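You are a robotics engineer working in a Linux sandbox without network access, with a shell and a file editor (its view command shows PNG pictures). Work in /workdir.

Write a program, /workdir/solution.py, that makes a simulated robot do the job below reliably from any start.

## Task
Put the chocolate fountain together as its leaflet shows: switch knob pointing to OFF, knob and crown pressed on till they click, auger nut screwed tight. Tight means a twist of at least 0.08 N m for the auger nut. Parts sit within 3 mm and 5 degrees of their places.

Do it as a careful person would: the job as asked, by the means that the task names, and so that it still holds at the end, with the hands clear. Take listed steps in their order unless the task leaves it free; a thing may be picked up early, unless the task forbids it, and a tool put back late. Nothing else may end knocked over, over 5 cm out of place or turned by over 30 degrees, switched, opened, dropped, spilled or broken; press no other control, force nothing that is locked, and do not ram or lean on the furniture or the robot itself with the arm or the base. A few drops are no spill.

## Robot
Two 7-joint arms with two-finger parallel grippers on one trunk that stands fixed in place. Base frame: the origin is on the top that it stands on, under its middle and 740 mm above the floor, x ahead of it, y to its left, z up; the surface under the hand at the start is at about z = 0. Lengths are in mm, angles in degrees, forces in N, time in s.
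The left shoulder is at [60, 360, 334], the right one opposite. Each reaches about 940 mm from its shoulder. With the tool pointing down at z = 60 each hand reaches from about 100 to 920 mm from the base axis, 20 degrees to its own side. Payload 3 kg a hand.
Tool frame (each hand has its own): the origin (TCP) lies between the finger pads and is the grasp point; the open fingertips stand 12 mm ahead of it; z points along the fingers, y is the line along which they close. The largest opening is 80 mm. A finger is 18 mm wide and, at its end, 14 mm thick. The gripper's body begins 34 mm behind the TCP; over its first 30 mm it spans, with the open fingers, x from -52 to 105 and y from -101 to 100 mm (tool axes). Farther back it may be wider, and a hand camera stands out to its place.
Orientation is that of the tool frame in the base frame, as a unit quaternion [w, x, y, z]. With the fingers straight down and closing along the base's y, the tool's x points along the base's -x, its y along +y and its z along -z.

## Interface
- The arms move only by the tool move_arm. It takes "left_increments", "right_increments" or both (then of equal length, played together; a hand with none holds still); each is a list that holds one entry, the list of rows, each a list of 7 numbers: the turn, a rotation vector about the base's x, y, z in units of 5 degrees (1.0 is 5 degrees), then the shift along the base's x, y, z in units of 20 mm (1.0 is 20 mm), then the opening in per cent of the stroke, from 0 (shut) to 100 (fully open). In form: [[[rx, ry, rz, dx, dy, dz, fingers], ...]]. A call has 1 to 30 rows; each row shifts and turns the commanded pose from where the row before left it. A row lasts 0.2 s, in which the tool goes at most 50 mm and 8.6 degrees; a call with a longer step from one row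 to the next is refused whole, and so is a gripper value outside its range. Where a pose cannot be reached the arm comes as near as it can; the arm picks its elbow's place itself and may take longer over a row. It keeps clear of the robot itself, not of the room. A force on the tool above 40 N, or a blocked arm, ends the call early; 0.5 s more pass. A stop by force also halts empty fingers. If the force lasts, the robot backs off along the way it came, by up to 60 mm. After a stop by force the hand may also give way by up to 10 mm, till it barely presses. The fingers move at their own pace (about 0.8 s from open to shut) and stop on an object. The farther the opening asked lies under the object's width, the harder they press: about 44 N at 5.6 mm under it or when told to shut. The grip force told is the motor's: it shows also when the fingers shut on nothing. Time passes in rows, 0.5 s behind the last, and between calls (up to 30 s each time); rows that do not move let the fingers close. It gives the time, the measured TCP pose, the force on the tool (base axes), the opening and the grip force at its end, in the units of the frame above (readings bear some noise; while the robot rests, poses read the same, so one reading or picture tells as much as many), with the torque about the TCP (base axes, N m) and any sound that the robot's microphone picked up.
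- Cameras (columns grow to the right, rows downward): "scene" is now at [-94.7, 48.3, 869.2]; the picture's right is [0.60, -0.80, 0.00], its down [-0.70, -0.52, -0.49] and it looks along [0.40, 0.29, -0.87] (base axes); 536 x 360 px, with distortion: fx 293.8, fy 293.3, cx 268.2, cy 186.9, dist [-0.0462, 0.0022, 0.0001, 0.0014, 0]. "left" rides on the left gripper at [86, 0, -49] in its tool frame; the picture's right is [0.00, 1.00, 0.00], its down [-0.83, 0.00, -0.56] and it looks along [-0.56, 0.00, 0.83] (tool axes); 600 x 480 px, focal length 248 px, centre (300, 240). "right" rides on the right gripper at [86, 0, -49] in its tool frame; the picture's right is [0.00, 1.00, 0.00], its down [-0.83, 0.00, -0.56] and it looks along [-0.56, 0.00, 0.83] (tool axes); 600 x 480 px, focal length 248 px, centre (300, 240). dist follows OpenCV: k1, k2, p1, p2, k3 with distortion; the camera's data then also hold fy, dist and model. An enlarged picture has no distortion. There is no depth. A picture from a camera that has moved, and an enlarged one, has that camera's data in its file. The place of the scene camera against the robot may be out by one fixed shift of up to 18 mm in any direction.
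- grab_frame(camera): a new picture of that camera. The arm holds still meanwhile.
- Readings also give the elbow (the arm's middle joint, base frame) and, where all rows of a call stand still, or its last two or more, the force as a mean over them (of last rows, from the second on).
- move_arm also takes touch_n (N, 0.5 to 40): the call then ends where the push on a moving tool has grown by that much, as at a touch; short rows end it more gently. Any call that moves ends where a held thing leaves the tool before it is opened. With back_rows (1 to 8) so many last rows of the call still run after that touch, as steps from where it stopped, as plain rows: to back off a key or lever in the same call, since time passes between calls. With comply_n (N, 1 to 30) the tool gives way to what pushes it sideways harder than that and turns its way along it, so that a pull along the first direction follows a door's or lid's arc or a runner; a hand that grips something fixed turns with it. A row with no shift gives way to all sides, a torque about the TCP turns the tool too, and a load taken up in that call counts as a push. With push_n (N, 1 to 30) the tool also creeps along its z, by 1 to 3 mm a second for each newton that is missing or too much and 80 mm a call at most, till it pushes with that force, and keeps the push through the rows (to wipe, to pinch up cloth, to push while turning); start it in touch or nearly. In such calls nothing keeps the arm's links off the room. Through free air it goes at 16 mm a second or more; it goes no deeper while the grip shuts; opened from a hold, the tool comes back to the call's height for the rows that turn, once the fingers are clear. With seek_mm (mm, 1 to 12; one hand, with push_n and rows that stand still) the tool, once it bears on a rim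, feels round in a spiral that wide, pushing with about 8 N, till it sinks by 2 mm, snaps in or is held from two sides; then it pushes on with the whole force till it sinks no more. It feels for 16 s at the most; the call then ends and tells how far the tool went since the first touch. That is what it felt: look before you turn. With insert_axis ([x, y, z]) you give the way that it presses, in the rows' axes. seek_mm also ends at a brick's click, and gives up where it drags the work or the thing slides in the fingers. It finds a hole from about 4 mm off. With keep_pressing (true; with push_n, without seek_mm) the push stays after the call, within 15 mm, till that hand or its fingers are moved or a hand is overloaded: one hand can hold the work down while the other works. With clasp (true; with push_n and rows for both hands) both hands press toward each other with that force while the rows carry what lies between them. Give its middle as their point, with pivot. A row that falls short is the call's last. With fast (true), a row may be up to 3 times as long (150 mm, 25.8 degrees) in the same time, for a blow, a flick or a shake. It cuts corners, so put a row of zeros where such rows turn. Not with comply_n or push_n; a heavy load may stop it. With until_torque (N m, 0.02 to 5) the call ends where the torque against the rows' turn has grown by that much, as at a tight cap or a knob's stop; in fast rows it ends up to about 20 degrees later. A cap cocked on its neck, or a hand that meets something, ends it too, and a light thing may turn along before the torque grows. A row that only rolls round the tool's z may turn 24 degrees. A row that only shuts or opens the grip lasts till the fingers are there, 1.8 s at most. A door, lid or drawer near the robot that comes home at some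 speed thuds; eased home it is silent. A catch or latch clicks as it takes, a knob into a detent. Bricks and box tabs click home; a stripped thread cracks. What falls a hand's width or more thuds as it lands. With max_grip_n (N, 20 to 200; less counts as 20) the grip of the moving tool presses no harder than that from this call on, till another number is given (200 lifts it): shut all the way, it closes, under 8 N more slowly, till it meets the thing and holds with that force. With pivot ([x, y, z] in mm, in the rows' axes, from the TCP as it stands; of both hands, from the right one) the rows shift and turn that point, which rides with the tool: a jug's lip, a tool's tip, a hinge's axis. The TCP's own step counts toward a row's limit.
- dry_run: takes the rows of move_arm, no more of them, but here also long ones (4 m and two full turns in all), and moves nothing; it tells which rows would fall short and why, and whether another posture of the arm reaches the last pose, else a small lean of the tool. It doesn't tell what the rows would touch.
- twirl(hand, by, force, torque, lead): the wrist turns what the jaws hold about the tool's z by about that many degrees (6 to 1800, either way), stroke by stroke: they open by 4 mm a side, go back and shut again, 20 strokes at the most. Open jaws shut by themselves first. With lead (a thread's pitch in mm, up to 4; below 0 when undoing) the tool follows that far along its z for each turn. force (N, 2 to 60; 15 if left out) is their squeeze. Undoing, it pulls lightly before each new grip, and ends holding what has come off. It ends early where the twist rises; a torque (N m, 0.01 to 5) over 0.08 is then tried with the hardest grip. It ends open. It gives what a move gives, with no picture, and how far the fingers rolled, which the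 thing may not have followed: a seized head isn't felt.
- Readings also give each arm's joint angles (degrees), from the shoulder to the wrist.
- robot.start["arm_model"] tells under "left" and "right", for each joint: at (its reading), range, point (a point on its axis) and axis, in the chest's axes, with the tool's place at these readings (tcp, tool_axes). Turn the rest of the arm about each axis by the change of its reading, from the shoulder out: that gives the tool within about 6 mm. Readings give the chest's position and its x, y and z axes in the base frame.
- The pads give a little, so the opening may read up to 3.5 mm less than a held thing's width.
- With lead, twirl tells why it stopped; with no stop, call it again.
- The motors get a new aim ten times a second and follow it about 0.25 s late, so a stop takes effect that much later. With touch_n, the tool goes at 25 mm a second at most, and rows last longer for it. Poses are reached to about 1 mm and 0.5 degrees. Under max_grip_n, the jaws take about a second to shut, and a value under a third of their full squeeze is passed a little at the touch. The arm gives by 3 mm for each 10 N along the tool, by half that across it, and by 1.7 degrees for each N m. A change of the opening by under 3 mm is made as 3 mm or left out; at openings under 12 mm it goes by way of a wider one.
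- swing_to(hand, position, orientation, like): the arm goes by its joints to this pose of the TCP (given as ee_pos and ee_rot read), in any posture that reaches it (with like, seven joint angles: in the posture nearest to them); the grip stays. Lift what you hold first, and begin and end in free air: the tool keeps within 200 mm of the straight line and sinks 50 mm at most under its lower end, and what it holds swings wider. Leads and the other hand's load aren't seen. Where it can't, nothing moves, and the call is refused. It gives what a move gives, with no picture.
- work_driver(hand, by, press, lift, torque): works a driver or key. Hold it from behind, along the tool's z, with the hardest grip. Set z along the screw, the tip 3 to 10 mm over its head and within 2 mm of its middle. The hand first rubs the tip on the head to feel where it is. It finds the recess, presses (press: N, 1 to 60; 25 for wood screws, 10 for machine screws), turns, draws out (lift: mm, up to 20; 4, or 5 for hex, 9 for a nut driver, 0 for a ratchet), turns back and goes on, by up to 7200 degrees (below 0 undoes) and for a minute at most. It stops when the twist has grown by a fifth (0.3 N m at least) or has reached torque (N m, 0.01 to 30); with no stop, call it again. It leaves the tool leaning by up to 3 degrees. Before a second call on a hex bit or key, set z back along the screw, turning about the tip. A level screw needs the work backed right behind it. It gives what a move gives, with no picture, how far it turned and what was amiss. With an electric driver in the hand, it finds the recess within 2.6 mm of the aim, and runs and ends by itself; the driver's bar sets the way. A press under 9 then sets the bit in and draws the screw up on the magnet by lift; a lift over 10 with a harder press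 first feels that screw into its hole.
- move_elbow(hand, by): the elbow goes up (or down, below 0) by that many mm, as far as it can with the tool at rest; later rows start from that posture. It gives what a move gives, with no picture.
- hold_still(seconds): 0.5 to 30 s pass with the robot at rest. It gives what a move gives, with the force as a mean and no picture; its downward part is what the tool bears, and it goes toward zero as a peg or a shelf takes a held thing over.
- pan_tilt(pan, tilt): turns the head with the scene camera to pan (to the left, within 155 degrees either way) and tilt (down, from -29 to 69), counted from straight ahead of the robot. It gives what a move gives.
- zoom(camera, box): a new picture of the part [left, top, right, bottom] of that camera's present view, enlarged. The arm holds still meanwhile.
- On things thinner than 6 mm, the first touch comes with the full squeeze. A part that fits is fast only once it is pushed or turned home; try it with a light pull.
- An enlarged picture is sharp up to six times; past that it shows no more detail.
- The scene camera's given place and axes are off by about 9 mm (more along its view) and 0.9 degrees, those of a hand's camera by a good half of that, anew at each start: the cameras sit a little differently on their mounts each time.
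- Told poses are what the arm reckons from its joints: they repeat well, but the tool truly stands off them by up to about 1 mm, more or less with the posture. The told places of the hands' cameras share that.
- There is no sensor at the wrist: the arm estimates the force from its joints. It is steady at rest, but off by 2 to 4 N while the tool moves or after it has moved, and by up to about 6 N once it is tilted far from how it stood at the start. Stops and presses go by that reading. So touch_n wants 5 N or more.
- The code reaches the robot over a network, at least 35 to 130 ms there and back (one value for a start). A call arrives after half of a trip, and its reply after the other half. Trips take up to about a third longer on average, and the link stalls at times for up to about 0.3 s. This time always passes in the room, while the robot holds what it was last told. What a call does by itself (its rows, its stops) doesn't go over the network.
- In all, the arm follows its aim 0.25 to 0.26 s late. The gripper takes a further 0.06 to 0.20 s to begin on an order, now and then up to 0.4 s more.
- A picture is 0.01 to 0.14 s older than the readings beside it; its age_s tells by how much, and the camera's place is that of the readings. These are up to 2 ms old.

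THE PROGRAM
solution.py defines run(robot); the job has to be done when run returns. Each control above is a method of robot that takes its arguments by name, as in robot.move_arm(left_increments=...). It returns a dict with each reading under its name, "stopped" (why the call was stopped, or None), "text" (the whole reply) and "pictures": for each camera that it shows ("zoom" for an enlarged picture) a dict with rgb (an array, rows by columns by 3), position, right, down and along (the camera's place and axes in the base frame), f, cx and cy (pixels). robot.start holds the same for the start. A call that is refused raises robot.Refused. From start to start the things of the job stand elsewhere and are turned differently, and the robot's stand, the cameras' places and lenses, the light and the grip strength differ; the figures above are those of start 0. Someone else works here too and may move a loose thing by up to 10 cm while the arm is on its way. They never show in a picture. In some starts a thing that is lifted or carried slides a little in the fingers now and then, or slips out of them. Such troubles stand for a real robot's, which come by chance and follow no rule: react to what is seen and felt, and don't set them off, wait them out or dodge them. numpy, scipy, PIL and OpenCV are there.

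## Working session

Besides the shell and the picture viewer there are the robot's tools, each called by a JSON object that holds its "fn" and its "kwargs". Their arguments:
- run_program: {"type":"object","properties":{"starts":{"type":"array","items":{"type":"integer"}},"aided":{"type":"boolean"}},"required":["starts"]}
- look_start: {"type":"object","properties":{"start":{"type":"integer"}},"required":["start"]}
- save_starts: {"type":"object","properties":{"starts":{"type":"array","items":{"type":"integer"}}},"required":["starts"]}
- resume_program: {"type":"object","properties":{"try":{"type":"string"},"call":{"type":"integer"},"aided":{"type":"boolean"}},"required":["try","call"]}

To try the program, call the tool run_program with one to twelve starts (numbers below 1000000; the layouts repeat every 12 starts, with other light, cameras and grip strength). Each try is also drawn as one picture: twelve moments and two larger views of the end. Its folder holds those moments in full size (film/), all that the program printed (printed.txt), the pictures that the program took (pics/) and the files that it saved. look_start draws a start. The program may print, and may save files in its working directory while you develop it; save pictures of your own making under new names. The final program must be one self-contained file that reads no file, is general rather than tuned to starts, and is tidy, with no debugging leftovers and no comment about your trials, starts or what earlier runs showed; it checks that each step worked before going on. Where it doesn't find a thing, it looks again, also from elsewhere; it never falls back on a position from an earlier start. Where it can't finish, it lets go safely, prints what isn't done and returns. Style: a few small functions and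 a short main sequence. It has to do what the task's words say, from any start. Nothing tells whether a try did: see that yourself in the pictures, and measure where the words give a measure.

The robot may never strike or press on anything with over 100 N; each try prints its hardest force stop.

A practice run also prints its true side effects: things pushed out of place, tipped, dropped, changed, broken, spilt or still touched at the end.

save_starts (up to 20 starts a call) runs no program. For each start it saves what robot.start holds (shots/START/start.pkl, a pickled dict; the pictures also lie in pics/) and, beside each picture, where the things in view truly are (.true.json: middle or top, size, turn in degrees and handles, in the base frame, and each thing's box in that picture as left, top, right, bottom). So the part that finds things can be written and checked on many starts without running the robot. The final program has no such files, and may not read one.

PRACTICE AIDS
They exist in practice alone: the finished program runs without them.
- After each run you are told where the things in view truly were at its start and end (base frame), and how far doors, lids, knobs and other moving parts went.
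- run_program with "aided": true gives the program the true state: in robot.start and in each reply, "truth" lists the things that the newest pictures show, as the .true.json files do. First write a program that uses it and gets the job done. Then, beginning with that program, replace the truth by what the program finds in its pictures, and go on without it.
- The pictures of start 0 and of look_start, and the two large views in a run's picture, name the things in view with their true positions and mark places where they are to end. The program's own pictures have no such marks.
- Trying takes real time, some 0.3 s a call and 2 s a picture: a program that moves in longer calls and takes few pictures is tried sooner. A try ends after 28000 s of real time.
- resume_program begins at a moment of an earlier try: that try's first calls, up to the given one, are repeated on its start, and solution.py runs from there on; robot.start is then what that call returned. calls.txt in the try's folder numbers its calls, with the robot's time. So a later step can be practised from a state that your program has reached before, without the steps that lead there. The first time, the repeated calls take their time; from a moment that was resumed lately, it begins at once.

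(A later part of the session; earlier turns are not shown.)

```bash
cd /workdir; cat src/3_arm.py
```

```text
# ---------------------------------------------------------------- an arm

HAND = np.array([[0, y, z, r] for y in (-80, -40, 0, 40, 80) for z, r in ((-56, 23), (-85, 29))]
                + [[-34, -14, -66, 22], [-34, 14, -66, 22], [92, -10, -56, 18], [92, 10, -56, 18], [58, 0, -78, 12], [0, 0, -130, 46], [0, 0, -180, 48],
                   [0, 0, -235, 48], [0, -65, -125, 26], [0, 65, -125, 26]], float)
EASY = 0, 0, 0, 140, 0, 40, 0       # a plain posture, with the elbow up
PALM = 34.                  # how far the palm lies behind the TCP
PEDESTAL = (97, 102), (135, 87), (300, 64)       # height and radius of what the hand must avoid at an arm's foot
LEAFLETS = 488., 54.        # the leaflets' stands: x of their foot, and their slope
NEIGHBOUR = 15., 140.       # the next job's things lie right of this y and are up to this high


class Arm:
    """One arm: its readings, its kinematics, and its simple moves."""

    def __init__(self, robot, side):
        self.robot, self.side = robot, side
        model, chest = robot.start['arm_model'][side], np.array(robot.start['chest position'])
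        self.zero, self.limits = np.array(model['at']), np.array(model['range'])
        self.points, self.axes = np.array(model['point']) + chest, np.array(model['axis'])
        self.tool = shift(*model['tcp'] + chest)
        self.tool[:3, :3] = Rotation.from_matrix(np.transpose(model['tool_axes'])).as_matrix()
        self.read(robot.start)
        self.aim, self.opening = self.pose, 80.
        self.mount = inv(self.pose) @ camera_pose(robot.start['pictures'][side])
        self.correction = np.eye(4)     # from the camera's told pose to its true one
        self.part, self.held = None, None       # what the hand holds, and its pose in the tool frame

    def read(self, reply):
        w, x, y, z = reply[self.side + '_ee_rot']
        self.pose = shift(*reply[self.side + '_ee_pos'])
        self.pose[:3, :3] = Rotation.from_quat([x, y, z, w]).as_matrix()
        self.joints = np.array(reply[self.side + '_joint angles'])
        self.force = np.array(reply[self.side + '_wrist_force'])
        self.gap = reply[self.side + '_finger_gap']
        return reply

    def links(self, postures):
        """For each posture: the tool's pose, and a point on each joint's axis and its direction."""
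        link = np.tile(np.eye(4), (len(postures), 1, 1))
        points, axes = [], []
        for point, axis, angles in zip(self.points, self.axes, (postures - self.zero).T):
            points.append(apply(link, point[None])[:, 0])
            axes.append(link[:, :3, :3] @ axis)
            link = link @ shift(*point) @ nudges(np.outer(angles, [0, 0, 0, *axis])) @ shift(*-point)
        return link @ self.tool, np.stack(points, 1), np.stack(axes, 1)

    def guess(self, poses):
        """The plain posture with the first joint turned toward each pose and the last one rolled to it."""
        postures = np.tile(np.array(EASY, float), (len(poses), 1))
        now, wanted = ((pose[:, :2, 3] - self.points[0, :2]) @ [1, 1j] for pose in (self.links(postures)[0], poses))
        postures[:, 0] += np.angle(wanted / now, deg=True) * self.axes[0, 2]
        roll = yaw_of((inv(self.links(postures)[0]) @ poses).transpose(1, 2, 0))
        postures[:, 6] += roll * np.sign(self.axes[6] @ self.tool[:3, 2])
        middle = self.limits.mean(1)
        return (postures - middle + 180) % 360 + middle - 180

    def solve(self, poses, postures, rounds=35):
        """Inverse kinematics from these starting postures; also tells which of them arrived."""
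        low, high = self.limits[:, 0] + 3, self.limits[:, 1] - 3
        for _ in range(rounds):
            tools, points, axes = self.links(postures)
            offset, spin = difference(tools, poses)
            error = np.c_[offset / 200, np.radians(spin)]
            slopes = np.concatenate([np.cross(axes, tools[:, None, :3, 3] - points) / 200, axes], 2)
            for _ in range(2):
                stiffness = slopes.transpose(0, 2, 1) @ slopes + 1e-3 * np.eye(6)
                step = np.degrees(slopes @ np.linalg.solve(stiffness, error[..., None]))[..., 0]
                slopes[np.where(step < 0, postures <= low, postures >= high)] = 0
            step *= 25 / np.maximum(25, np.abs(step).max(1, keepdims=True))
            postures = np.clip(postures + step, low, high)
        return postures, norm(error, axis=1) < 2e-3

    def balls(self, postures):
        """The arm as balls (x, y, z, radius): its fixed end, and its wrist, hand, fingers and load."""
        tools, points, axes = self.links(postures)
        shoulder, elbow, wrist = points[:, 0], points[:, 3], points[:, 5]
        forearm = axes[:, 4] * np.sign(np.sum(axes[:, 4] * (elbow - wrist), 1, keepdims=True))
        upper = [(shoulder, 60), (shoulder - [0, 0, 70], 60)]
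        upper += [(shoulder + side * 72 * axes[:, 1], 60) for side in (-1, 1)]
        upper += [(shoulder + share * (elbow - shoulder), 66) for share in (0.35, 0.7)]
        upper += [(elbow + side * 50 * axes[:, 3], 60) for side in (-1, 1)]
        lower = [(wrist + along * forearm, 58) for along in (0, 90, 180, 270)]
        lower += [(wrist + side * 60 * axes[:, 5], 48) for side in (-1, 1)]
        carried = [[0, side * (self.opening / 2 + 10), z, 11] for side in (-1, 1) for z in (1, -20)]
        if self.part:
            size = min(self.part.radius, self.part.height / 2)
            rim = [(*polar(self.part.radius - size, a), z) for a in range(0, 360, 45)
                   for z in np.linspace(size, self.part.height - size, 3)]
            carried += [[*point, size] for point in apply(self.held, np.unique(np.round(rim), axis=0))]
        hand = np.r_[HAND, carried]

        def stack(balls):
            return np.stack([np.c_[centre, np.full(len(centre), radius)] for centre, radius in balls], 1)
        on_tool = np.dstack([apply(tools, hand[:, :3]), np.tile(hand[:, 3], (len(tools), 1))])
        return stack(upper), np.concatenate([stack(lower), on_tool], 1)

    def rows(self, path, speed=None):
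        """The rows that lead through these poses; without a speed, one long row for each."""
        rows = []
        for start, end in zip([self.aim, *path], path):
            offset, spin = difference(start, end)
            count = int(np.ceil(max(1, 5 * norm(offset) / speed, norm(spin) / min(8.4, speed / 8)))) if speed else 1
            rows += [[*(spin / count / 5).tolist(), *(offset / count / 20).tolist(), self.opening / 0.8]] * count
        return rows

    def move(self, *path, speed=120., **options):
        """Go straight from pose to pose; returns the last reply."""
        rows = self.rows(path, speed)
        for first in range(0, len(rows), 30):
            reply = self.read(self.robot.move_arm(**{self.side + '_increments': [rows[first:first + 30]]}, **options))
            if reply['stopped']:
                self.aim = self.pose
                if self.part and 'left the tool' in reply['stopped']:
                    part, self.part = self.part, None
                    raise Stuck(f'the {part.name} slipped out of the fingers')
                return reply
        lag = np.concatenate(difference(np.eye(4), inv(path[-1]) @ self.pose))
        self.aim = path[-1] @ nudges(lag * 0.4 * (norm(self.force) < 6))      # in free air, learn from the readings
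        return reply

    def can_move(self, *path):
        return 'short' not in self.robot.dry_run(**{self.side + '_increments': [self.rows(path)]})['text']

    def fingers(self, opening, **options):
        self.opening = float(opening)
        return self.move(self.aim, **options)


# ---------------------------------------------------------------- planning

def ball_gaps(these, those):
    """For each posture, the least distance between two sets of balls."""
    distances = norm(these[:, :, None, :3] - those[:, None, :, :3], axis=3)
    return (distances - these[:, :, None, 3] - those[:, None, :, 3]).min((1, 2))


def clearance(cell, arm, postures, ignore=()):
    """For each posture, how far the arm and its load stay from everything else, and how high above the table."""
    upper, lower = arm.balls(postures)
    x, y, z, radius = np.moveaxis(lower, 2, 0)
    foot, slope = LEAFLETS[0], np.radians(LEAFLETS[1])
    gaps = [np.maximum((foot - x) * np.sin(slope) + z * np.cos(slope), z - 280),
            np.maximum(y - NEIGHBOUR[0], z - NEIGHBOUR[1]), np.where(np.arange(z.shape[1]) < len(HAND) + 6, z - 4, np.inf)]
    posts = [(0, 0, 900, 60)] + [(*arm.points[0, :2], *step) for step in PEDESTAL]
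    posts += [(*apply(pose, np.array([[at_x, at_y, top]]))[0], max(radii[:2]))
              for part, pose in cell.where.items() if part not in ignore for at_x, at_y, _, top, *radii in part.solids]
    gaps += [np.hypot(np.maximum(np.hypot(x - px, y - py) - size, 0), np.maximum(z - top, 0))
             for px, py, top, size in posts]
    other = cell.left if arm is cell.right else cell.right
    gap = np.min([(np.array(gaps) - radius).min((0, 2)), ball_gaps(lower[:, 4:], upper[:, :4]),
                  ball_gaps(np.concatenate([upper, lower], 1), np.concatenate(other.balls(other.joints[None]), 1))], 0)
    return gap, (z - radius).min(1)


def plan(cell, arm, options, ignore=(), bias=0.):
    """Rank options, each a chain of tool poses that the arm is to pass.

    Returns (cost, index of the option, posture at its first pose) for those that are possible, best first.
    """
    options = np.array(options)
    which, cost = np.arange(len(options)), np.zeros(len(options)) + bias
    postures = arm.guess(options[:, -1])
    for step in reversed(range(options.shape[1])):
        postures, arrived = arm.solve(options[which, step], postures, 25)
        gap = clearance(cell, arm, postures, ignore)[0]
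        slack = np.minimum(postures - arm.limits[:, 0], arm.limits[:, 1] - postures).min(1)
        cost += (3 * np.maximum(0, 30 - gap) + 6 * np.maximum(0, 10 - slack)) / options.shape[1]
        good = arrived & (gap > 2) & np.isfinite(cost) & (np.abs(postures[:, [2, 4]]) < [30, 70]).all(1)
        postures, cost, which = postures[good], cost[good], which[good]
        if not good.any():
            return []
    cost += 0.15 * np.abs(postures - arm.joints).max(1) + np.abs(postures[:, [2, 4]]) @ [0.5, 0.2]
    return [(cost[i], which[i], postures[i]) for i in np.argsort(cost)]


def least_costs(cell, arm, groups, ignore=()):
    """For each of these equally large groups of chains, the cost of its best chain."""
    costs = np.full(len(groups), np.inf)
    for cost, index, _ in plan(cell, arm, [chain for group in groups for chain in group], ignore)[::-1]:
        costs[index // len(groups[0])] = cost
    return costs


def route(cell, arm, goal):
    """Postures that lead to `goal` well clear of things, an empty hand high and a load low: a lazy roadmap search."""
    def risks(postures):
        gap, lowest = clearance(cell, arm, postures)
        possible = (gap > least) & (lowest > 5) & (arm.links(postures)[0][:, 2, 2] < -0.45)
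        height = np.abs(lowest - 35) / 150 if arm.part else 0.4 * np.maximum(0, 1 - lowest / 150)
        return np.where(possible, 0.1 + np.maximum(0, 1 - gap / 45) + height, np.inf)

    ends = np.array([arm.joints, goal])
    least = min(8, clearance(cell, arm, ends)[0].min() - 1.5)
    between = ends[0] + cell.rng.uniform(0, 1, (130, 1)).round(1) * (ends[1] - ends[0])
    tools = arm.links(between)[0]
    tools[:, :3, 3] += cell.rng.uniform([-90, -90, 0], [120, 90, 250], (130, 3)) * cell.rng.uniform(0.2, 1.2, (130, 1))
    tools[:45, 2, 3] = arm.links(ends)[0][:, 2, 3].min()
    between = arm.solve(tools, between, 6)[0]
    between[:, 3] = np.minimum(between[:, 3], max(165, *ends[:, 3]))
    nodes = np.r_[ends, between]
    places, risk = arm.links(nodes)[0][:, :3, 3], risks(nodes)
    turning = np.abs(nodes[:, None] - nodes).max(2) + 20
    costs = turning + (norm(places[:, None] - places, axis=2) + 1) * (risk[:, None] + risk) / 2
    costs[0, 1], known = turning[0, 1], set()
    while len(known) < 600:
        lengths, before = dijkstra(costs, indices=0, return_predecessors=True)
        if np.isinf(lengths[1]):
            break
        path = [1]
        while path[0]:
            path.insert(0, before[path[0]])
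        legs = list(zip(path, path[1:]))
        if known.issuperset(legs):
            step = max(6.5, sum(turning[leg] for leg in legs) / 22)
            return np.concatenate([np.linspace(nodes[a], nodes[b], int((turning[a, b] - 20) / step) + 2)[1:]
                                   for a, b in legs])
        for a, b in set(legs) - known:
            postures = np.linspace(nodes[a], nodes[b], 20)
            length = norm(np.diff(arm.links(postures)[0][:, :3, 3], axis=0), axis=1).sum() + 1
            costs[a, b] = turning[a, b] + length * risks(postures).mean()
        known.update(legs)
    return None


def reach(cell, arm, options, ignore=(), bias=0.):
    """Go by a clear way to the first pose of the best of these chains (see plan); returns which chain it is."""
    for _, index, posture in (plan(cell, arm, options, ignore, bias) * 3)[:8]:
        way, chain = route(cell, arm, posture), options[index]
        if way is not None and arm.can_move(*(path := arm.links(way)[0][:-1]), *chain):
            if arm.move(*path, chain[0], chain[0], speed=240)['stopped']:
                raise Stuck(f'the {arm.side} arm was stopped on its way')
            return index
    raise OutOfReach(f'the {arm.side} arm cannot reach the place')
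```

```bash
cd /workdir; cat src/4_vision.py
```

```text
# ---------------------------------------------------------------- seeing

def camera_pose(picture):
    pose = shift(*picture['position'])
    pose[:3, :3] = Rotation.from_matrix(np.c_[picture['right'], picture['down'], picture['along']]).as_matrix()
    return pose


def sample(image, pixels, how=cv2.INTER_LINEAR):
    pixels = pixels.astype(np.float32)
    return np.concatenate([cv2.remap(image, block[..., 0], block[..., 1], how)
                           for block in np.array_split(pixels, len(pixels) // 30000 + 1)])


class View:
    """A picture of a hand camera, with the hand's pose and the picture's edges and tints."""

    def __init__(self, arm, picture):
        self.told = camera_pose(picture)
        self.camera, self.tool, self.gap = self.told @ arm.correction, self.told @ inv(arm.mount), arm.gap
        self.focal, self.centre = picture['f'], np.array([picture['cx'], picture['cy']]) - 0.5
        self.image = cv2.GaussianBlur(np.sqrt(picture['rgb'].astype(np.float32) * 255), (0, 0), 0.8)
        dx, dy = (cv2.Sobel(self.image, -1, *order) / 8 for order in ((1, 0), (0, 1)))
        power = (dx * dx + dy * dy).sum(2)
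        self.noise = np.sqrt(np.median(power))
        doubled = np.dstack([(dx * dx - dy * dy).sum(2), 2 * (dx * dy).sum(2)])
        self.edges = doubled / (power + (1 + 3 * self.noise) ** 2)[..., None]      # direction, at twice its angle
        tints = np.log(self.image + 1) @ np.float32([[2 / 3, 2, 1], [2 / 3, -2, 1], [2 / 3, 0, -2]])
        self.tints = tints - np.median(tints[:len(tints) // 2], (0, 1))            # lighter, redder, yellower

    def project(self, points):
        local = apply(inv(self.camera), points)
        return self.centre + self.focal * local[..., :2] / np.maximum(local[..., 2:], 1)

    def scale(self, points):
        """Pixels to the mm at these points."""
        return self.focal / norm(points - self.camera[:3, 3], axis=1).mean()

    def normals(self, points, tangents):
        along = self.project(points + 0.1 * tangents) - self.project(points)
        return along[..., ::-1] * [1, -1] / (norm(along, axis=-1, keepdims=True) + 1e-9)

    def inside(self, pixels):
        return np.all((pixels > 4) & (pixels < np.array(self.image.shape[1::-1]) - 5), -1)

    def behind_hand(self, rays):
        x, y, z = np.moveaxis(apply(inv(self.tool), rays), -1, 0)
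        x, y = np.abs(x), np.abs(y) - self.gap / 2
        return ((x < 11) & (y > -1) & (y < 16) & (z < 13.5) | (x < 13) & (y > 3) & (y < 29) & (z < -5)
                | (x < 25) & (z < -32)).any(-1)

    def outline(self, part, pose, edges, scene):
        """The points and tangents of these edges that the camera can see, in the part's frame."""
        eye = self.camera[:3, 3]
        points, tangents = map(np.concatenate, zip(*(edge((inv(pose) @ self.camera)[:3, 3]) for edge in edges)))
        placed = apply(pose, points)
        rays = placed[:, None] + np.geomspace(0.003, 0.9, 150)[:, None] * (eye - placed)[:, None]
        hidden = self.behind_hand(rays) | ~self.inside(self.project(placed))
        for other, other_pose in {**scene, part: pose}.items():
            x, y, z = np.moveaxis(apply(inv(other_pose), rays), 2, 0)
            grow = -0.3 if other is part else 0.3
            for at_x, at_y, low, high, out0, out1, in0, in1 in other.solids:
                radius, share = np.hypot(x - at_x, y - at_y), (z - low) / (high - low)
                hidden |= ((z > low + 0.2) & (z < high - 0.2) & (radius < out0 + share * (out1 - out0) + grow)
                           & (radius > (in0 + share * (in1 - in0) - grow if in0 else -1))).any(1)
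        return points[~hidden], tangents[~hidden]

    def match(self, poses, points, tangents, blur):
        """For each pose, how well the picture's edges run along the outline."""
        field = cv2.GaussianBlur(self.edges, (0, 0), blur)
        placed = apply(poses, points)
        nx, ny = np.moveaxis(self.normals(placed, tangents @ np.swapaxes(poses[:, :3, :3], 1, 2)), 2, 0)
        found = sample(field, self.project(placed))
        return (found[..., 0] * (nx * nx - ny * ny) + found[..., 1] * 2 * nx * ny).mean(1)

    def off_tint(self, spots, radius, z, *tint):
        """For each spot, how far the colours on a ring around it are from this tint."""
        pixels = self.project(spots[:, None] + np.c_[*polar(radius, np.arange(0, 360, 30)), np.full(12, z)])
        return np.where(self.inside(pixels), norm((sample(self.tints, pixels) - tint) * [0.35, 1.2, 1.2], axis=2), 1)

    def snap(self, points, tangents, reach):
        """For each point of an outline: the strongest edge across it, its normal, and whether there is one."""
        pixels, normals = self.project(points), self.normals(points, tangents)
        steps = np.arange(-reach - 1, reach + 1.1, 0.5)
        profile = sample(self.image, pixels[:, None] + steps[:, None] * normals[:, None], cv2.INTER_CUBIC)
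        slope = norm(profile[:, 2:] - profile[:, :-2], axis=2)
        peaks = np.where((slope[:, 1:-1] >= slope[:, :-2]) & (slope[:, 1:-1] >= slope[:, 2:]), slope[:, 1:-1], 0)
        best, each = (peaks * (1 - 0.5 * np.abs(steps[2:-2]) / reach)).argmax(1), np.arange(len(points))
        before, peak, after = (slope[each, best + k] for k in range(3))
        offset = steps[2:-2][best] + np.clip(0.25 * (before - after) / (before - 2 * peak + after - 1e-6), -0.5, 0.5)
        return pixels + offset[:, None] * normals, normals, peaks[each, best] > 0.8 + 2 * self.noise


def look(arm, part=None, pose=None, margin=0.):
    """Take a picture: the whole view, or enlarged to the part's edges with a margin in mm."""
    if part is None:
        return View(arm, arm.robot.grab_frame(camera=arm.side)['pictures'][arm.side])
    lens = arm.robot.start['pictures'][arm.side]
    size = np.array(lens['rgb'].shape[1::-1]) / 2
    relative = inv(arm.pose @ arm.mount @ arm.correction) @ pose
    local = apply(relative, np.concatenate([edge(inv(relative)[:3, 3])[0] for edge in [*part.edges, *part.marks]]))
    local[:, 2] = np.maximum(local[:, 2], 10)
    low, high = ((size + lens['f'] * (local[:, :2] + side * margin) / local[:, 2:]).clip(0, 2 * size)
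                 for side in (-1, 1))
    low, high = low.min(0), high.max(0)
    half = size * np.clip(((high - low) / size).max() / 2, 1 / 6, 1)
    middle = np.clip((low + high) / 2, half, 2 * size - half)
    box = np.r_[middle - half, middle + half].round().astype(int).tolist()
    return View(arm, arm.robot.zoom(camera=arm.side, box=box)['pictures']['zoom'])


def search(view, part, pose, edges, ranges, scene, pivot=np.eye(4)):
    """Coarse-to-fine search within these ranges (shifts and turns at the pivot): the best pose and its score."""
    frame, back, free = pose @ pivot, inv(pivot), np.array(ranges) > 0
    points, tangents = view.outline(part, pose, edges, scene)
    if len(points) < 8:
        return pose, -1.
    lever = np.repeat([1, np.radians(norm(apply(back, points), axis=1).mean())], 3)
    scale = view.scale(apply(pose, points))
    spacing = max(1 / scale, (np.prod((2 * lever * ranges)[free]) / 2500) ** (1 / free.sum()))
    steps = np.array(list(product(*(np.arange(-n, n + 1) for n in (lever * ranges / spacing).round())))) * spacing
    around = np.array(list(product(*((-1, 0, 1) if f else (0,) for f in free))))
    while True:
        scores = view.match(frame @ nudges(steps / lever) @ back, points, tangents, max(0.7, 0.4 * spacing * scale))
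        best = steps[np.argsort(-scores)[:12]]
        if spacing * scale < 1.5:
            return frame @ nudges(best[0] / lever) @ back, scores.max()
        spacing /= 2
        steps = np.unique((best[:, None] + around * spacing).reshape(-1, 6).round(4), axis=0)


def adjust(view, part, pose, edges, leeway, scene, pivot=np.eye(4)):
    """Least-squares fit of a pose to the picture's edges; also tells what share of the outline lies on them.

    The leeway tells how far each shift and turn at the pivot may plausibly go.
    """
    def moved(values):
        return pose @ pivot @ nudges(values * leeway) @ inv(pivot)

    def misfits(values):
        return np.where(seen, ((view.project(apply(moved(values), points)) - pixels) * normals).sum(1) / unit, 9)

    values = np.zeros(6)
    for reach in (4, 2.5):
        now = moved(values)
        points, tangents = view.outline(part, now, edges, scene)
        if len(points) < 8:
            return pose, 0.
        unit = max(1, 0.2 * view.scale(apply(now, points)))
        pixels, normals, seen = view.snap(apply(now, points), tangents @ now[:3, :3].T, reach * unit)
        values = least_squares(lambda v: np.r_[misfits(v), v], values, loss='cauchy', f_scale=reach / 3).x
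    return moved(values), np.mean(1 / (1 + (misfits(values) / 1.5) ** 4))


def fit(view, part, pose, ranges, leeway, scene, pivot=np.eye(4)):
    """Where the part is in this view, within these ranges of `pose`; the last range is for its own turn."""
    edges = [*part.edges, *part.marks] if 0 < ranges[5] < 10 else part.edges
    pose = search(view, part, pose, [*edges, *part.rough], [*ranges[:5], 0], scene, pivot)[0]
    pose, share = adjust(view, part, pose, edges, [*leeway[:5], 0], scene, pivot)
    if part.marks and ranges[5]:
        span = min(ranges[5], 30)
        pose = max((search(view, part, pose @ turn(z=angle), part.marks, [0, 0, 0, 0, 0, span], scene)
                    for angle in range(span - ranges[5], ranges[5], 2 * span)), key=lambda found: found[1])[0]
        pose, share = adjust(view, part, pose, [*part.edges, *part.marks], [*leeway[:5], 3], scene, pivot)
    return pose, share


def scan(views, part, spots):
    """How much each spot looks like the part standing there, in each view."""
    scores = np.zeros((len(views), len(spots)))
    for view, score in zip(views, scores):
        eye = view.camera[:3, 3]
        penalty = np.median(view.off_tint(spots, *part.skin), 1) if part.skin else np.zeros(len(spots))
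        likely = penalty < 0.3
        if likely.any():
            away = (eye - spots[likely])[:, :2]
            poses = nudges(np.c_[spots[likely], 0 * away, np.degrees(np.arctan2(away[:, 1], away[:, 0]))])
            typical = shift(eye[0] + 60, eye[1] + 60, spots[0, 2]) @ turn(z=225)
            points, tangents = view.outline(part, typical, [*part.edges, *part.rough], {})
            some = np.linspace(0, len(points) - 1, 70).round().astype(int)
            score[likely] = view.match(poses, points[some], tangents[some], 1.2) - penalty[likely]
    return scores
```

```bash
cd /workdir; cat src/5_job.py
```

```text
# ---------------------------------------------------------------- finding the parts

PARKING = {'left': shift(200, 780, 350) @ pointing_down(60), 'right': shift(400, -260, 400) @ pointing_down(0)}
LOOKOUTS = [shift(325, y, 325) @ pointing_down(0, -20) for y in (270, 480, 720)]
SLIDE = [5, 0, 7, 0, 12, 8], [2, 1, 2, 1, 3]        # how far a part may slide in the fingers: range and leeway
SPOTS = np.array(list(product(np.arange(-20, 490, 4.), np.arange(50, 1000, 4.), [0.])))


class Cell:
    """The robot, where the parts are known to be, and which of them are mounted."""

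    def __init__(self, robot):
        self.robot, self.rng = robot, np.random.default_rng(0)
        self.left, self.right = Arm(robot, 'left'), Arm(robot, 'right')
        self.where, self.mounted, self.views = {}, [BASE, SHAFT], []

    def room(self, ignore=()):
        """For each of the SPOTS, how far it is from the known parts."""
        return np.min([np.full(len(SPOTS), np.inf)]
                      + [norm(SPOTS[:, :2] - apply(pose, np.array([[x, y, 0]]))[:, :2], axis=1) - outer
                         for part, pose in self.where.items() if part not in ignore
                         for x, y, _, _, outer, *_ in part.solids], 0)

    def seat(self, part):
        """Where a part belongs; the auger is keyed to the base's drive, which stands through the basin."""
        place = self.where[part.onto][:3, 3] + [0, 0, part.seat[2] - part.onto.seat[2]]
        return shift(*place) @ turn(z=yaw_of(self.where[BASE if part is AUGER else part.onto]))

    def scene(self, arm):
        """Everything that may hide an edge from this arm's camera."""
        return {**self.where, arm.part: arm.pose @ arm.held} if arm.part else self.where


def park(cell, arm):
    reach(cell, arm, [[PARKING[arm.side]]])


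def locate(cell, part, z=0.):
    """Find a part in the survey pictures; None if they do not show it."""
    spots = SPOTS[cell.room() > 0.6 * part.radius] + [0, 0, z]
    scores = scan(cell.views, part, spots)
    merit = [0.3, 0.7] @ np.sort(scores, 0)[-2:]
    best = merit.argmax()
    if merit[best] < 0.25:
        return None
    return fit(cell.views[scores[:, best].argmax()], part, shift(*spots[best]), [4, 4, 0, 0, 0, 180],
               [2, 2, 0, 0, 0], cell.where)[0]


def survey(cell, wanted):
    """Look over the table, from other places too if the fountain or the wanted part does not show."""
    arm, known = cell.left, cell.where
    for spread in (0, 1, 1):
        cell.views, cell.where = [], known
        for pose in sorted(LOOKOUTS, key=lambda pose: pose[1, 3] * np.sign(480 - arm.pose[1, 3])):
            aside = shift(*spread * cell.rng.uniform([0, -70, 0], [60, 70, 70]))
            reach(cell, arm, [[aside @ pose @ turn(z=spread * cell.rng.uniform(-25, 25))]])
            cell.views.append(look(arm))
        cell.where = {}
        if BASIN not in cell.mounted:
            base = locate(cell, BASE)
            found = {} if base is None else {part: base @ shift(*part.seat) for part in cell.mounted}
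        else:
            basin = locate(cell, BASIN, BASIN.seat[2])
            moved = np.zeros(2) if basin is None else (basin - known[BASIN])[:2, 3]
            found = {part: shift(*moved * (norm(moved) > 15)) @ known[part] for part in cell.mounted}
        cell.where = found
        for part in (BASIN, LARGE, MEDIUM, SMALL, TOWER, STAND, CROWN, NUT, KNOB):
            if part not in cell.mounted and (pose := locate(cell, part)) is not None:
                cell.where[part] = pose
        if AUGER not in cell.mounted and STAND in cell.where:
            cell.where[AUGER] = cell.where[STAND] @ shift(z=12)
        if BASE in cell.where and wanted in cell.where:
            return
    cell.where = known
    raise Stuck(f'the {wanted.name if BASE in found else "base"} is not to be seen')


def examine(cell, arm, part, ranges, leeway=(2, 2, 1, 0, 0)):
    """Measure a part's pose in an enlarged picture."""
    view = look(arm, part, cell.where[part], max(ranges[:3]) + 2)
    pose, share = fit(view, part, cell.where[part], ranges, leeway, cell.scene(arm))
    if share < 0.6:
        raise Stuck(f'the {part.name} is not where it was expected')
    cell.where[part] = pose
    return view


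def calibrate(cell, arm, part):
    """Find how the camera truly sits on the hand: seen from all sides, the part must come out at one place."""
    above, sightings = cell.where[part] @ shift(z=part.height), []
    for height, headings in ((30, (-90, 90)), (150, (90, -90))):
        for heading in headings:
            ways = list(product((0, 12, 24, 36), (0, -30, 30)))
            reach(cell, arm, [[shift(*above[:3, 3] + [0, 0, height]) @ turn(y=lean) @ pointing_down(heading + angle)]
                              for lean, angle in ways], bias=np.abs(ways) @ [3, 2])
            view = examine(cell, arm, part, [25, 25, 20, 0, 0, 0], (9, 9, 9, 0, 0))
            sightings.append((view.told, (inv(view.camera) @ cell.where[part])[:, 3]))

    def scatter(values):
        places = [(told @ nudges(values[:6]) @ local)[:3] - [*values[6:], 0] for told, local in sightings]
        return np.r_[np.ravel(places), values[:3] / 60, values[3:6] / 3]

    result = least_squares(scatter, [0] * 6 + [*above[:2, 3]])
    if np.abs(result.fun).max() > 2:
        raise Stuck(f'the {part.name} moved while the {arm.side} camera was being calibrated')
    arm.correction = nudges(result.x[:6])
    cell.where[part][:3, 3] = *result.x[6:], 0


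# ---------------------------------------------------------------- handling

def approach(part, tool):
    """The tool with its fingertips well above the part, and at this grip."""
    return [shift(z=part.height - part.grip_z + 37) @ tool, tool]


def lowest(cell, part, held):
    """The tool's pose with the part on its seat, or as near to it as the auger's tip lets the palm come."""
    tool = cell.seat(part) @ inv(held)
    if AUGER in cell.mounted:
        tool[2, 3] = max(tool[2, 3], cell.where[AUGER][2, 3] + AUGER.height + 2 - PALM)
    return tool


def feeds(cell, part, held):
    """For each way that the part fits: the tool drawn aside to see the seat, above the seat, and on it."""
    chains = []
    for angle in np.arange(0, 360, part.period or 30):
        above = shift(z=part.travel + 12) @ cell.seat(part) @ turn(z=angle) @ inv(held)
        aside = shift(*-(part.radius + 12) * (part is not BASIN) * above[:2, 0], 25) @ above
        chains.append([aside, above, shift(z=3) @ lowest(cell, part, held @ turn(z=-angle))])
    return chains


def beneath(cell, part):
    return [other for other in cell.mounted if other.seat[:2] == part.seat[:2]]


def grips(cell, arm, part, to_mount=False):
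    """The tool poses, in the part's frame, by which it may be gripped, and what each costs."""
    holds, costs = [], []
    for lean in (0, 8, 19, 31, 41, 48, 55):
        if lean <= part.lean or not (to_mount or part is BASIN):
            ring = [shift(z=part.grip_z) @ pointing_down(heading, -lean) @ shift(z=-lean / 11)
                    for heading in range(0, 360, 60 if part is BASIN else 6 if lean > 40 else 15)]
            cost = np.full(len(ring), 1.5 * lean)
            if to_mount:
                groups = [feeds(cell, part, inv(grip)) for grip in (ring if part.period else ring[:1])]
                cost += 2 * least_costs(cell, arm, groups, [part, *beneath(cell, part)])
            holds, costs = holds + ring, [*costs, *cost]
    return np.array(holds)[np.isfinite(costs)], np.array(costs)[np.isfinite(costs)]


def hover(cell, arm, part, holds, costs):
    """Bring the open hand over a part and look closely; returns the grip that the hand is set for."""
    arm.fingers(part.width + 12)
    for turned in (180, 15) if part.period else (0,):
        grip = holds[reach(cell, arm, [approach(part, cell.where[part] @ grip) for grip in holds], [part], costs)]
        examine(cell, arm, part, [10, 10, 0, 0, 0, turned])
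    return grip


def grasp(arm, part, above, tool):
    arm.move(above)
    if arm.move(tool, speed=25, touch_n=7)['stopped']:
        raise Stuck(f'the fingers met something beside the {part.name}')
    arm.fingers(0)
    if abs(arm.gap - part.width + 1) > 3.5:
        raise Stuck(f'the fingers did not close on the {part.name}')


def pick(cell, arm, part, holds, costs):
    """Grip a standing part in the best of these ways and lift it."""
    grip = hover(cell, arm, part, holds, costs)
    above, tool = approach(part, cell.where[part] @ grip)
    grasp(arm, part, above, tool)
    arm.part, arm.held = part, inv(grip)
    del cell.where[part]
    arm.move(above, above, speed=40)
    check_hold(cell, arm)


def check_hold(cell, arm):
    """Measure how the part sits in the fingers."""
    part = arm.part
    if arm.gap < part.width - 4.5:
        arm.part = None
        raise Stuck(f'the {part.name} slipped out of the fingers')
    view = look(arm, part, arm.pose @ arm.held, 8)
    pose, share = fit(view, part, view.tool @ arm.held, *SLIDE, {}, inv(arm.held))
    if share < 0.6:
        raise Stuck(f'the {part.name} is not in the fingers as it was gripped')
    arm.held = inv(view.tool) @ pose


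def release(cell, arm):
    """Open the fingers and draw them up."""
    part, arm.part = arm.part, None
    cell.where[part] = arm.pose @ arm.held
    arm.fingers(part.width + 12)
    arm.move(approach(part, arm.aim)[0], speed=50)


def free_spots(cell, part):
    """A few bare places on the table with room for the part and the hand, the handiest first."""
    bare = np.min([view.off_tint(SPOTS, part.radius + 12, 0, 0, 0, 0).max(1) for view in cell.views], 0) < 0.3
    room = np.min([cell.room(), LEAFLETS[0] - 50 - SPOTS[:, 0], SPOTS[:, 1] - NEIGHBOUR[0] - 100], 0) - part.radius
    reach_out = norm(SPOTS[:, :2] - cell.left.points[0, :2], axis=1)
    merit = np.minimum(room, 50) - 0.1 * np.abs(reach_out - 420)
    spots, left = [], bare & (room > 12) & (reach_out > 300)
    while left.any() and len(spots) < 5:
        spots.append(SPOTS[left][merit[left].argmax()])
        left &= norm(SPOTS - spots[-1], axis=1) > 45
    return spots


def set_down(cell, arm):
    """Stand the held part where the hand can take it again for mounting."""
    part = arm.part
    places = [shift(*spot) @ turn(z=angle) for spot in free_spots(cell, part) for angle in range(0, 360, 30)]
    costs = np.arange(len(places)) // 12 * 10.
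    if part is KNOB:
        holds = grips(cell, arm, part, True)[0]
        costs += np.minimum(200, least_costs(cell, arm, [[[place @ grip] for grip in holds] for place in places]))
    chains = [approach(part, shift(z=3) @ place @ inv(arm.held)) for place in places]
    place = places[reach(cell, arm, chains, bias=costs)]
    check_hold(cell, arm)
    above, tool = approach(part, place @ inv(arm.held))
    arm.move(above, shift(z=6) @ tool, speed=40)
    arm.move(shift(z=-2) @ tool, speed=8, touch_n=6)
    release(cell, arm)
    cell.where[part] = place


def fetch(cell, arm, part):
    """Get a part into the hand; one that cannot be gripped fit for mounting is first moved to a better place."""
    ways = grips(cell, arm, part, True)
    try:
        pick(cell, arm, part, *ways)
    except OutOfReach:
        pick(cell, arm, part, *grips(cell, arm, part))
        set_down(cell, arm)
        pick(cell, arm, part, *ways)


def make_room(cell, arm):
    """Slide the base outward if it stands too near the arm for an upright hand."""
    start = cell.where[BASE][:3, 3]
    reach_out = norm(SPOTS[:, :2] - arm.points[0, :2], axis=1)
    if reach_out[norm(SPOTS - start, axis=1).argmin()] > 315:
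        return
    room = cell.room([BASE, SHAFT])
    goal = SPOTS[np.argmin(norm(SPOTS - start, axis=1) + 5 * np.maximum(0, 335 - reach_out) + 3 * np.maximum(0, 95 - room))]
    holds, costs = grips(cell, arm, BASE)
    tools = cell.where[BASE] @ holds
    costs += least_costs(cell, arm, [[[shift(*goal - start) @ tool]] for tool in tools], [BASE])
    grip = hover(cell, arm, BASE, holds, costs)
    grasp(arm, BASE, *approach(BASE, cell.where[BASE] @ grip))
    arm.part, arm.held = BASE, inv(grip)
    arm.move(shift(*goal - start) @ arm.aim, speed=25)
    release(cell, arm)


# ---------------------------------------------------------------- mounting

def feed(cell, arm):
    """Line the held part up with its seat and lower it there, till it is free no more."""
    part = arm.part
    index = reach(cell, arm, feeds(cell, part, arm.held), beneath(cell, part))
    if part is not BASIN:       # which hides its seat
        examine(cell, arm, part.onto, [6, 6, 0, 0, 0, 15 * (part.onto is BASIN)])
    arm.move(*[feeds(cell, part, arm.held)[index][1]] * 2, speed=60)
    check_hold(cell, arm)
    _, above, goal = feeds(cell, part, arm.held)[index]
    arm.move(*[shift(z=-9) @ above] * 2, speed=30)
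    arm.move(shift(z=part.snug - 2) @ goal, speed=14, touch_n=12)
    if arm.pose[2, 3] > goal[2, 3] + part.snug:
        arm.move(above, speed=30)
        raise Stuck(f'the {part.name} does not go on')


def press(arm):
    """Push the held part down till it clicks."""
    start, rest, heard = arm.aim, arm.force[2], None
    while not heard and arm.force[2] - rest < 33 and arm.aim[2, 3] > start[2, 3] - 20:
        heard = arm.move(shift(z=-1.2) @ arm.aim, speed=6).get('heard')
    arm.move(shift(z=max(0, arm.force[2] - rest) / 3.3) @ arm.aim, speed=10)
    if not heard:
        raise Stuck(f'the {arm.part.name} did not click')


def screw(arm):
    """Turn the held nut down till it is tight."""
    arm.move(shift(z=-5) @ arm.aim, speed=4, touch_n=5)
    for _ in range(6):
        reply = arm.read(arm.robot.twirl(hand=arm.side, by=1800, force=20, torque=0.13, lead=1))
        arm.aim = arm.pose
        if 'twist' in (reply['stopped'] or ''):
            return


def verify(cell, arm, part):
    """See that the part sits on its seat."""
    seat = cell.seat(part)
    cell.where[part][:3, 3] = seat[:3, 3]
    examine(cell, arm, part, [3, 3, 6, 0, 0, 10], (2, 2, 3, 1, 1))
    pose = cell.where[part]
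    offset, spin = difference(seat, pose)
    if norm(offset) > 2.7 or tilt_of(pose) > 3 or part is KNOB and abs(spin[2]) > 4:
        raise Stuck(f'the {part.name} does not sit right')
    cell.where[part] = shift(*pose[:2, 3], part.seat[2]) @ turn(z=yaw_of(pose))
    cell.mounted.append(part)


def install(cell, arm, part):
    if not arm.part:
        survey(cell, part)
        if part is BASIN:
            hover(cell, arm, BASE, *grips(cell, arm, BASE))
        fetch(cell, arm, part)
    feed(cell, arm)
    if part in (KNOB, CROWN):
        press(arm)
    if part is NUT:
        screw(arm)
    release(cell, arm)
    verify(cell, arm, part)


def prepare(cell, arm, part):
    survey(cell, part)
    calibrate(cell, arm, part)
    make_room(cell, arm)


def persist(cell, step, part):
    """Do a step; after a mishap, get the hand clear and try again."""
    arm = cell.left
    for tries_left in reversed(range(4)):
        try:
            return step(cell, arm, part)
        except Stuck as trouble:
            print(f'Trouble: {trouble}.')
            if not tries_left:
                raise
        if not arm.part:
            arm.fingers(min(80, part.width + 12))
        arm.move(shift(z=30) @ arm.aim, speed=50)


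def run(robot):
    cell = Cell(robot)
    try:
        park(cell, cell.right)
        persist(cell, prepare, BASE)
        for part in STEPS:
            persist(cell, install, part)
    except Stuck:
        print('Not done:', ', '.join(part.name for part in STEPS if part not in cell.mounted))
    park(cell, cell.left)
```

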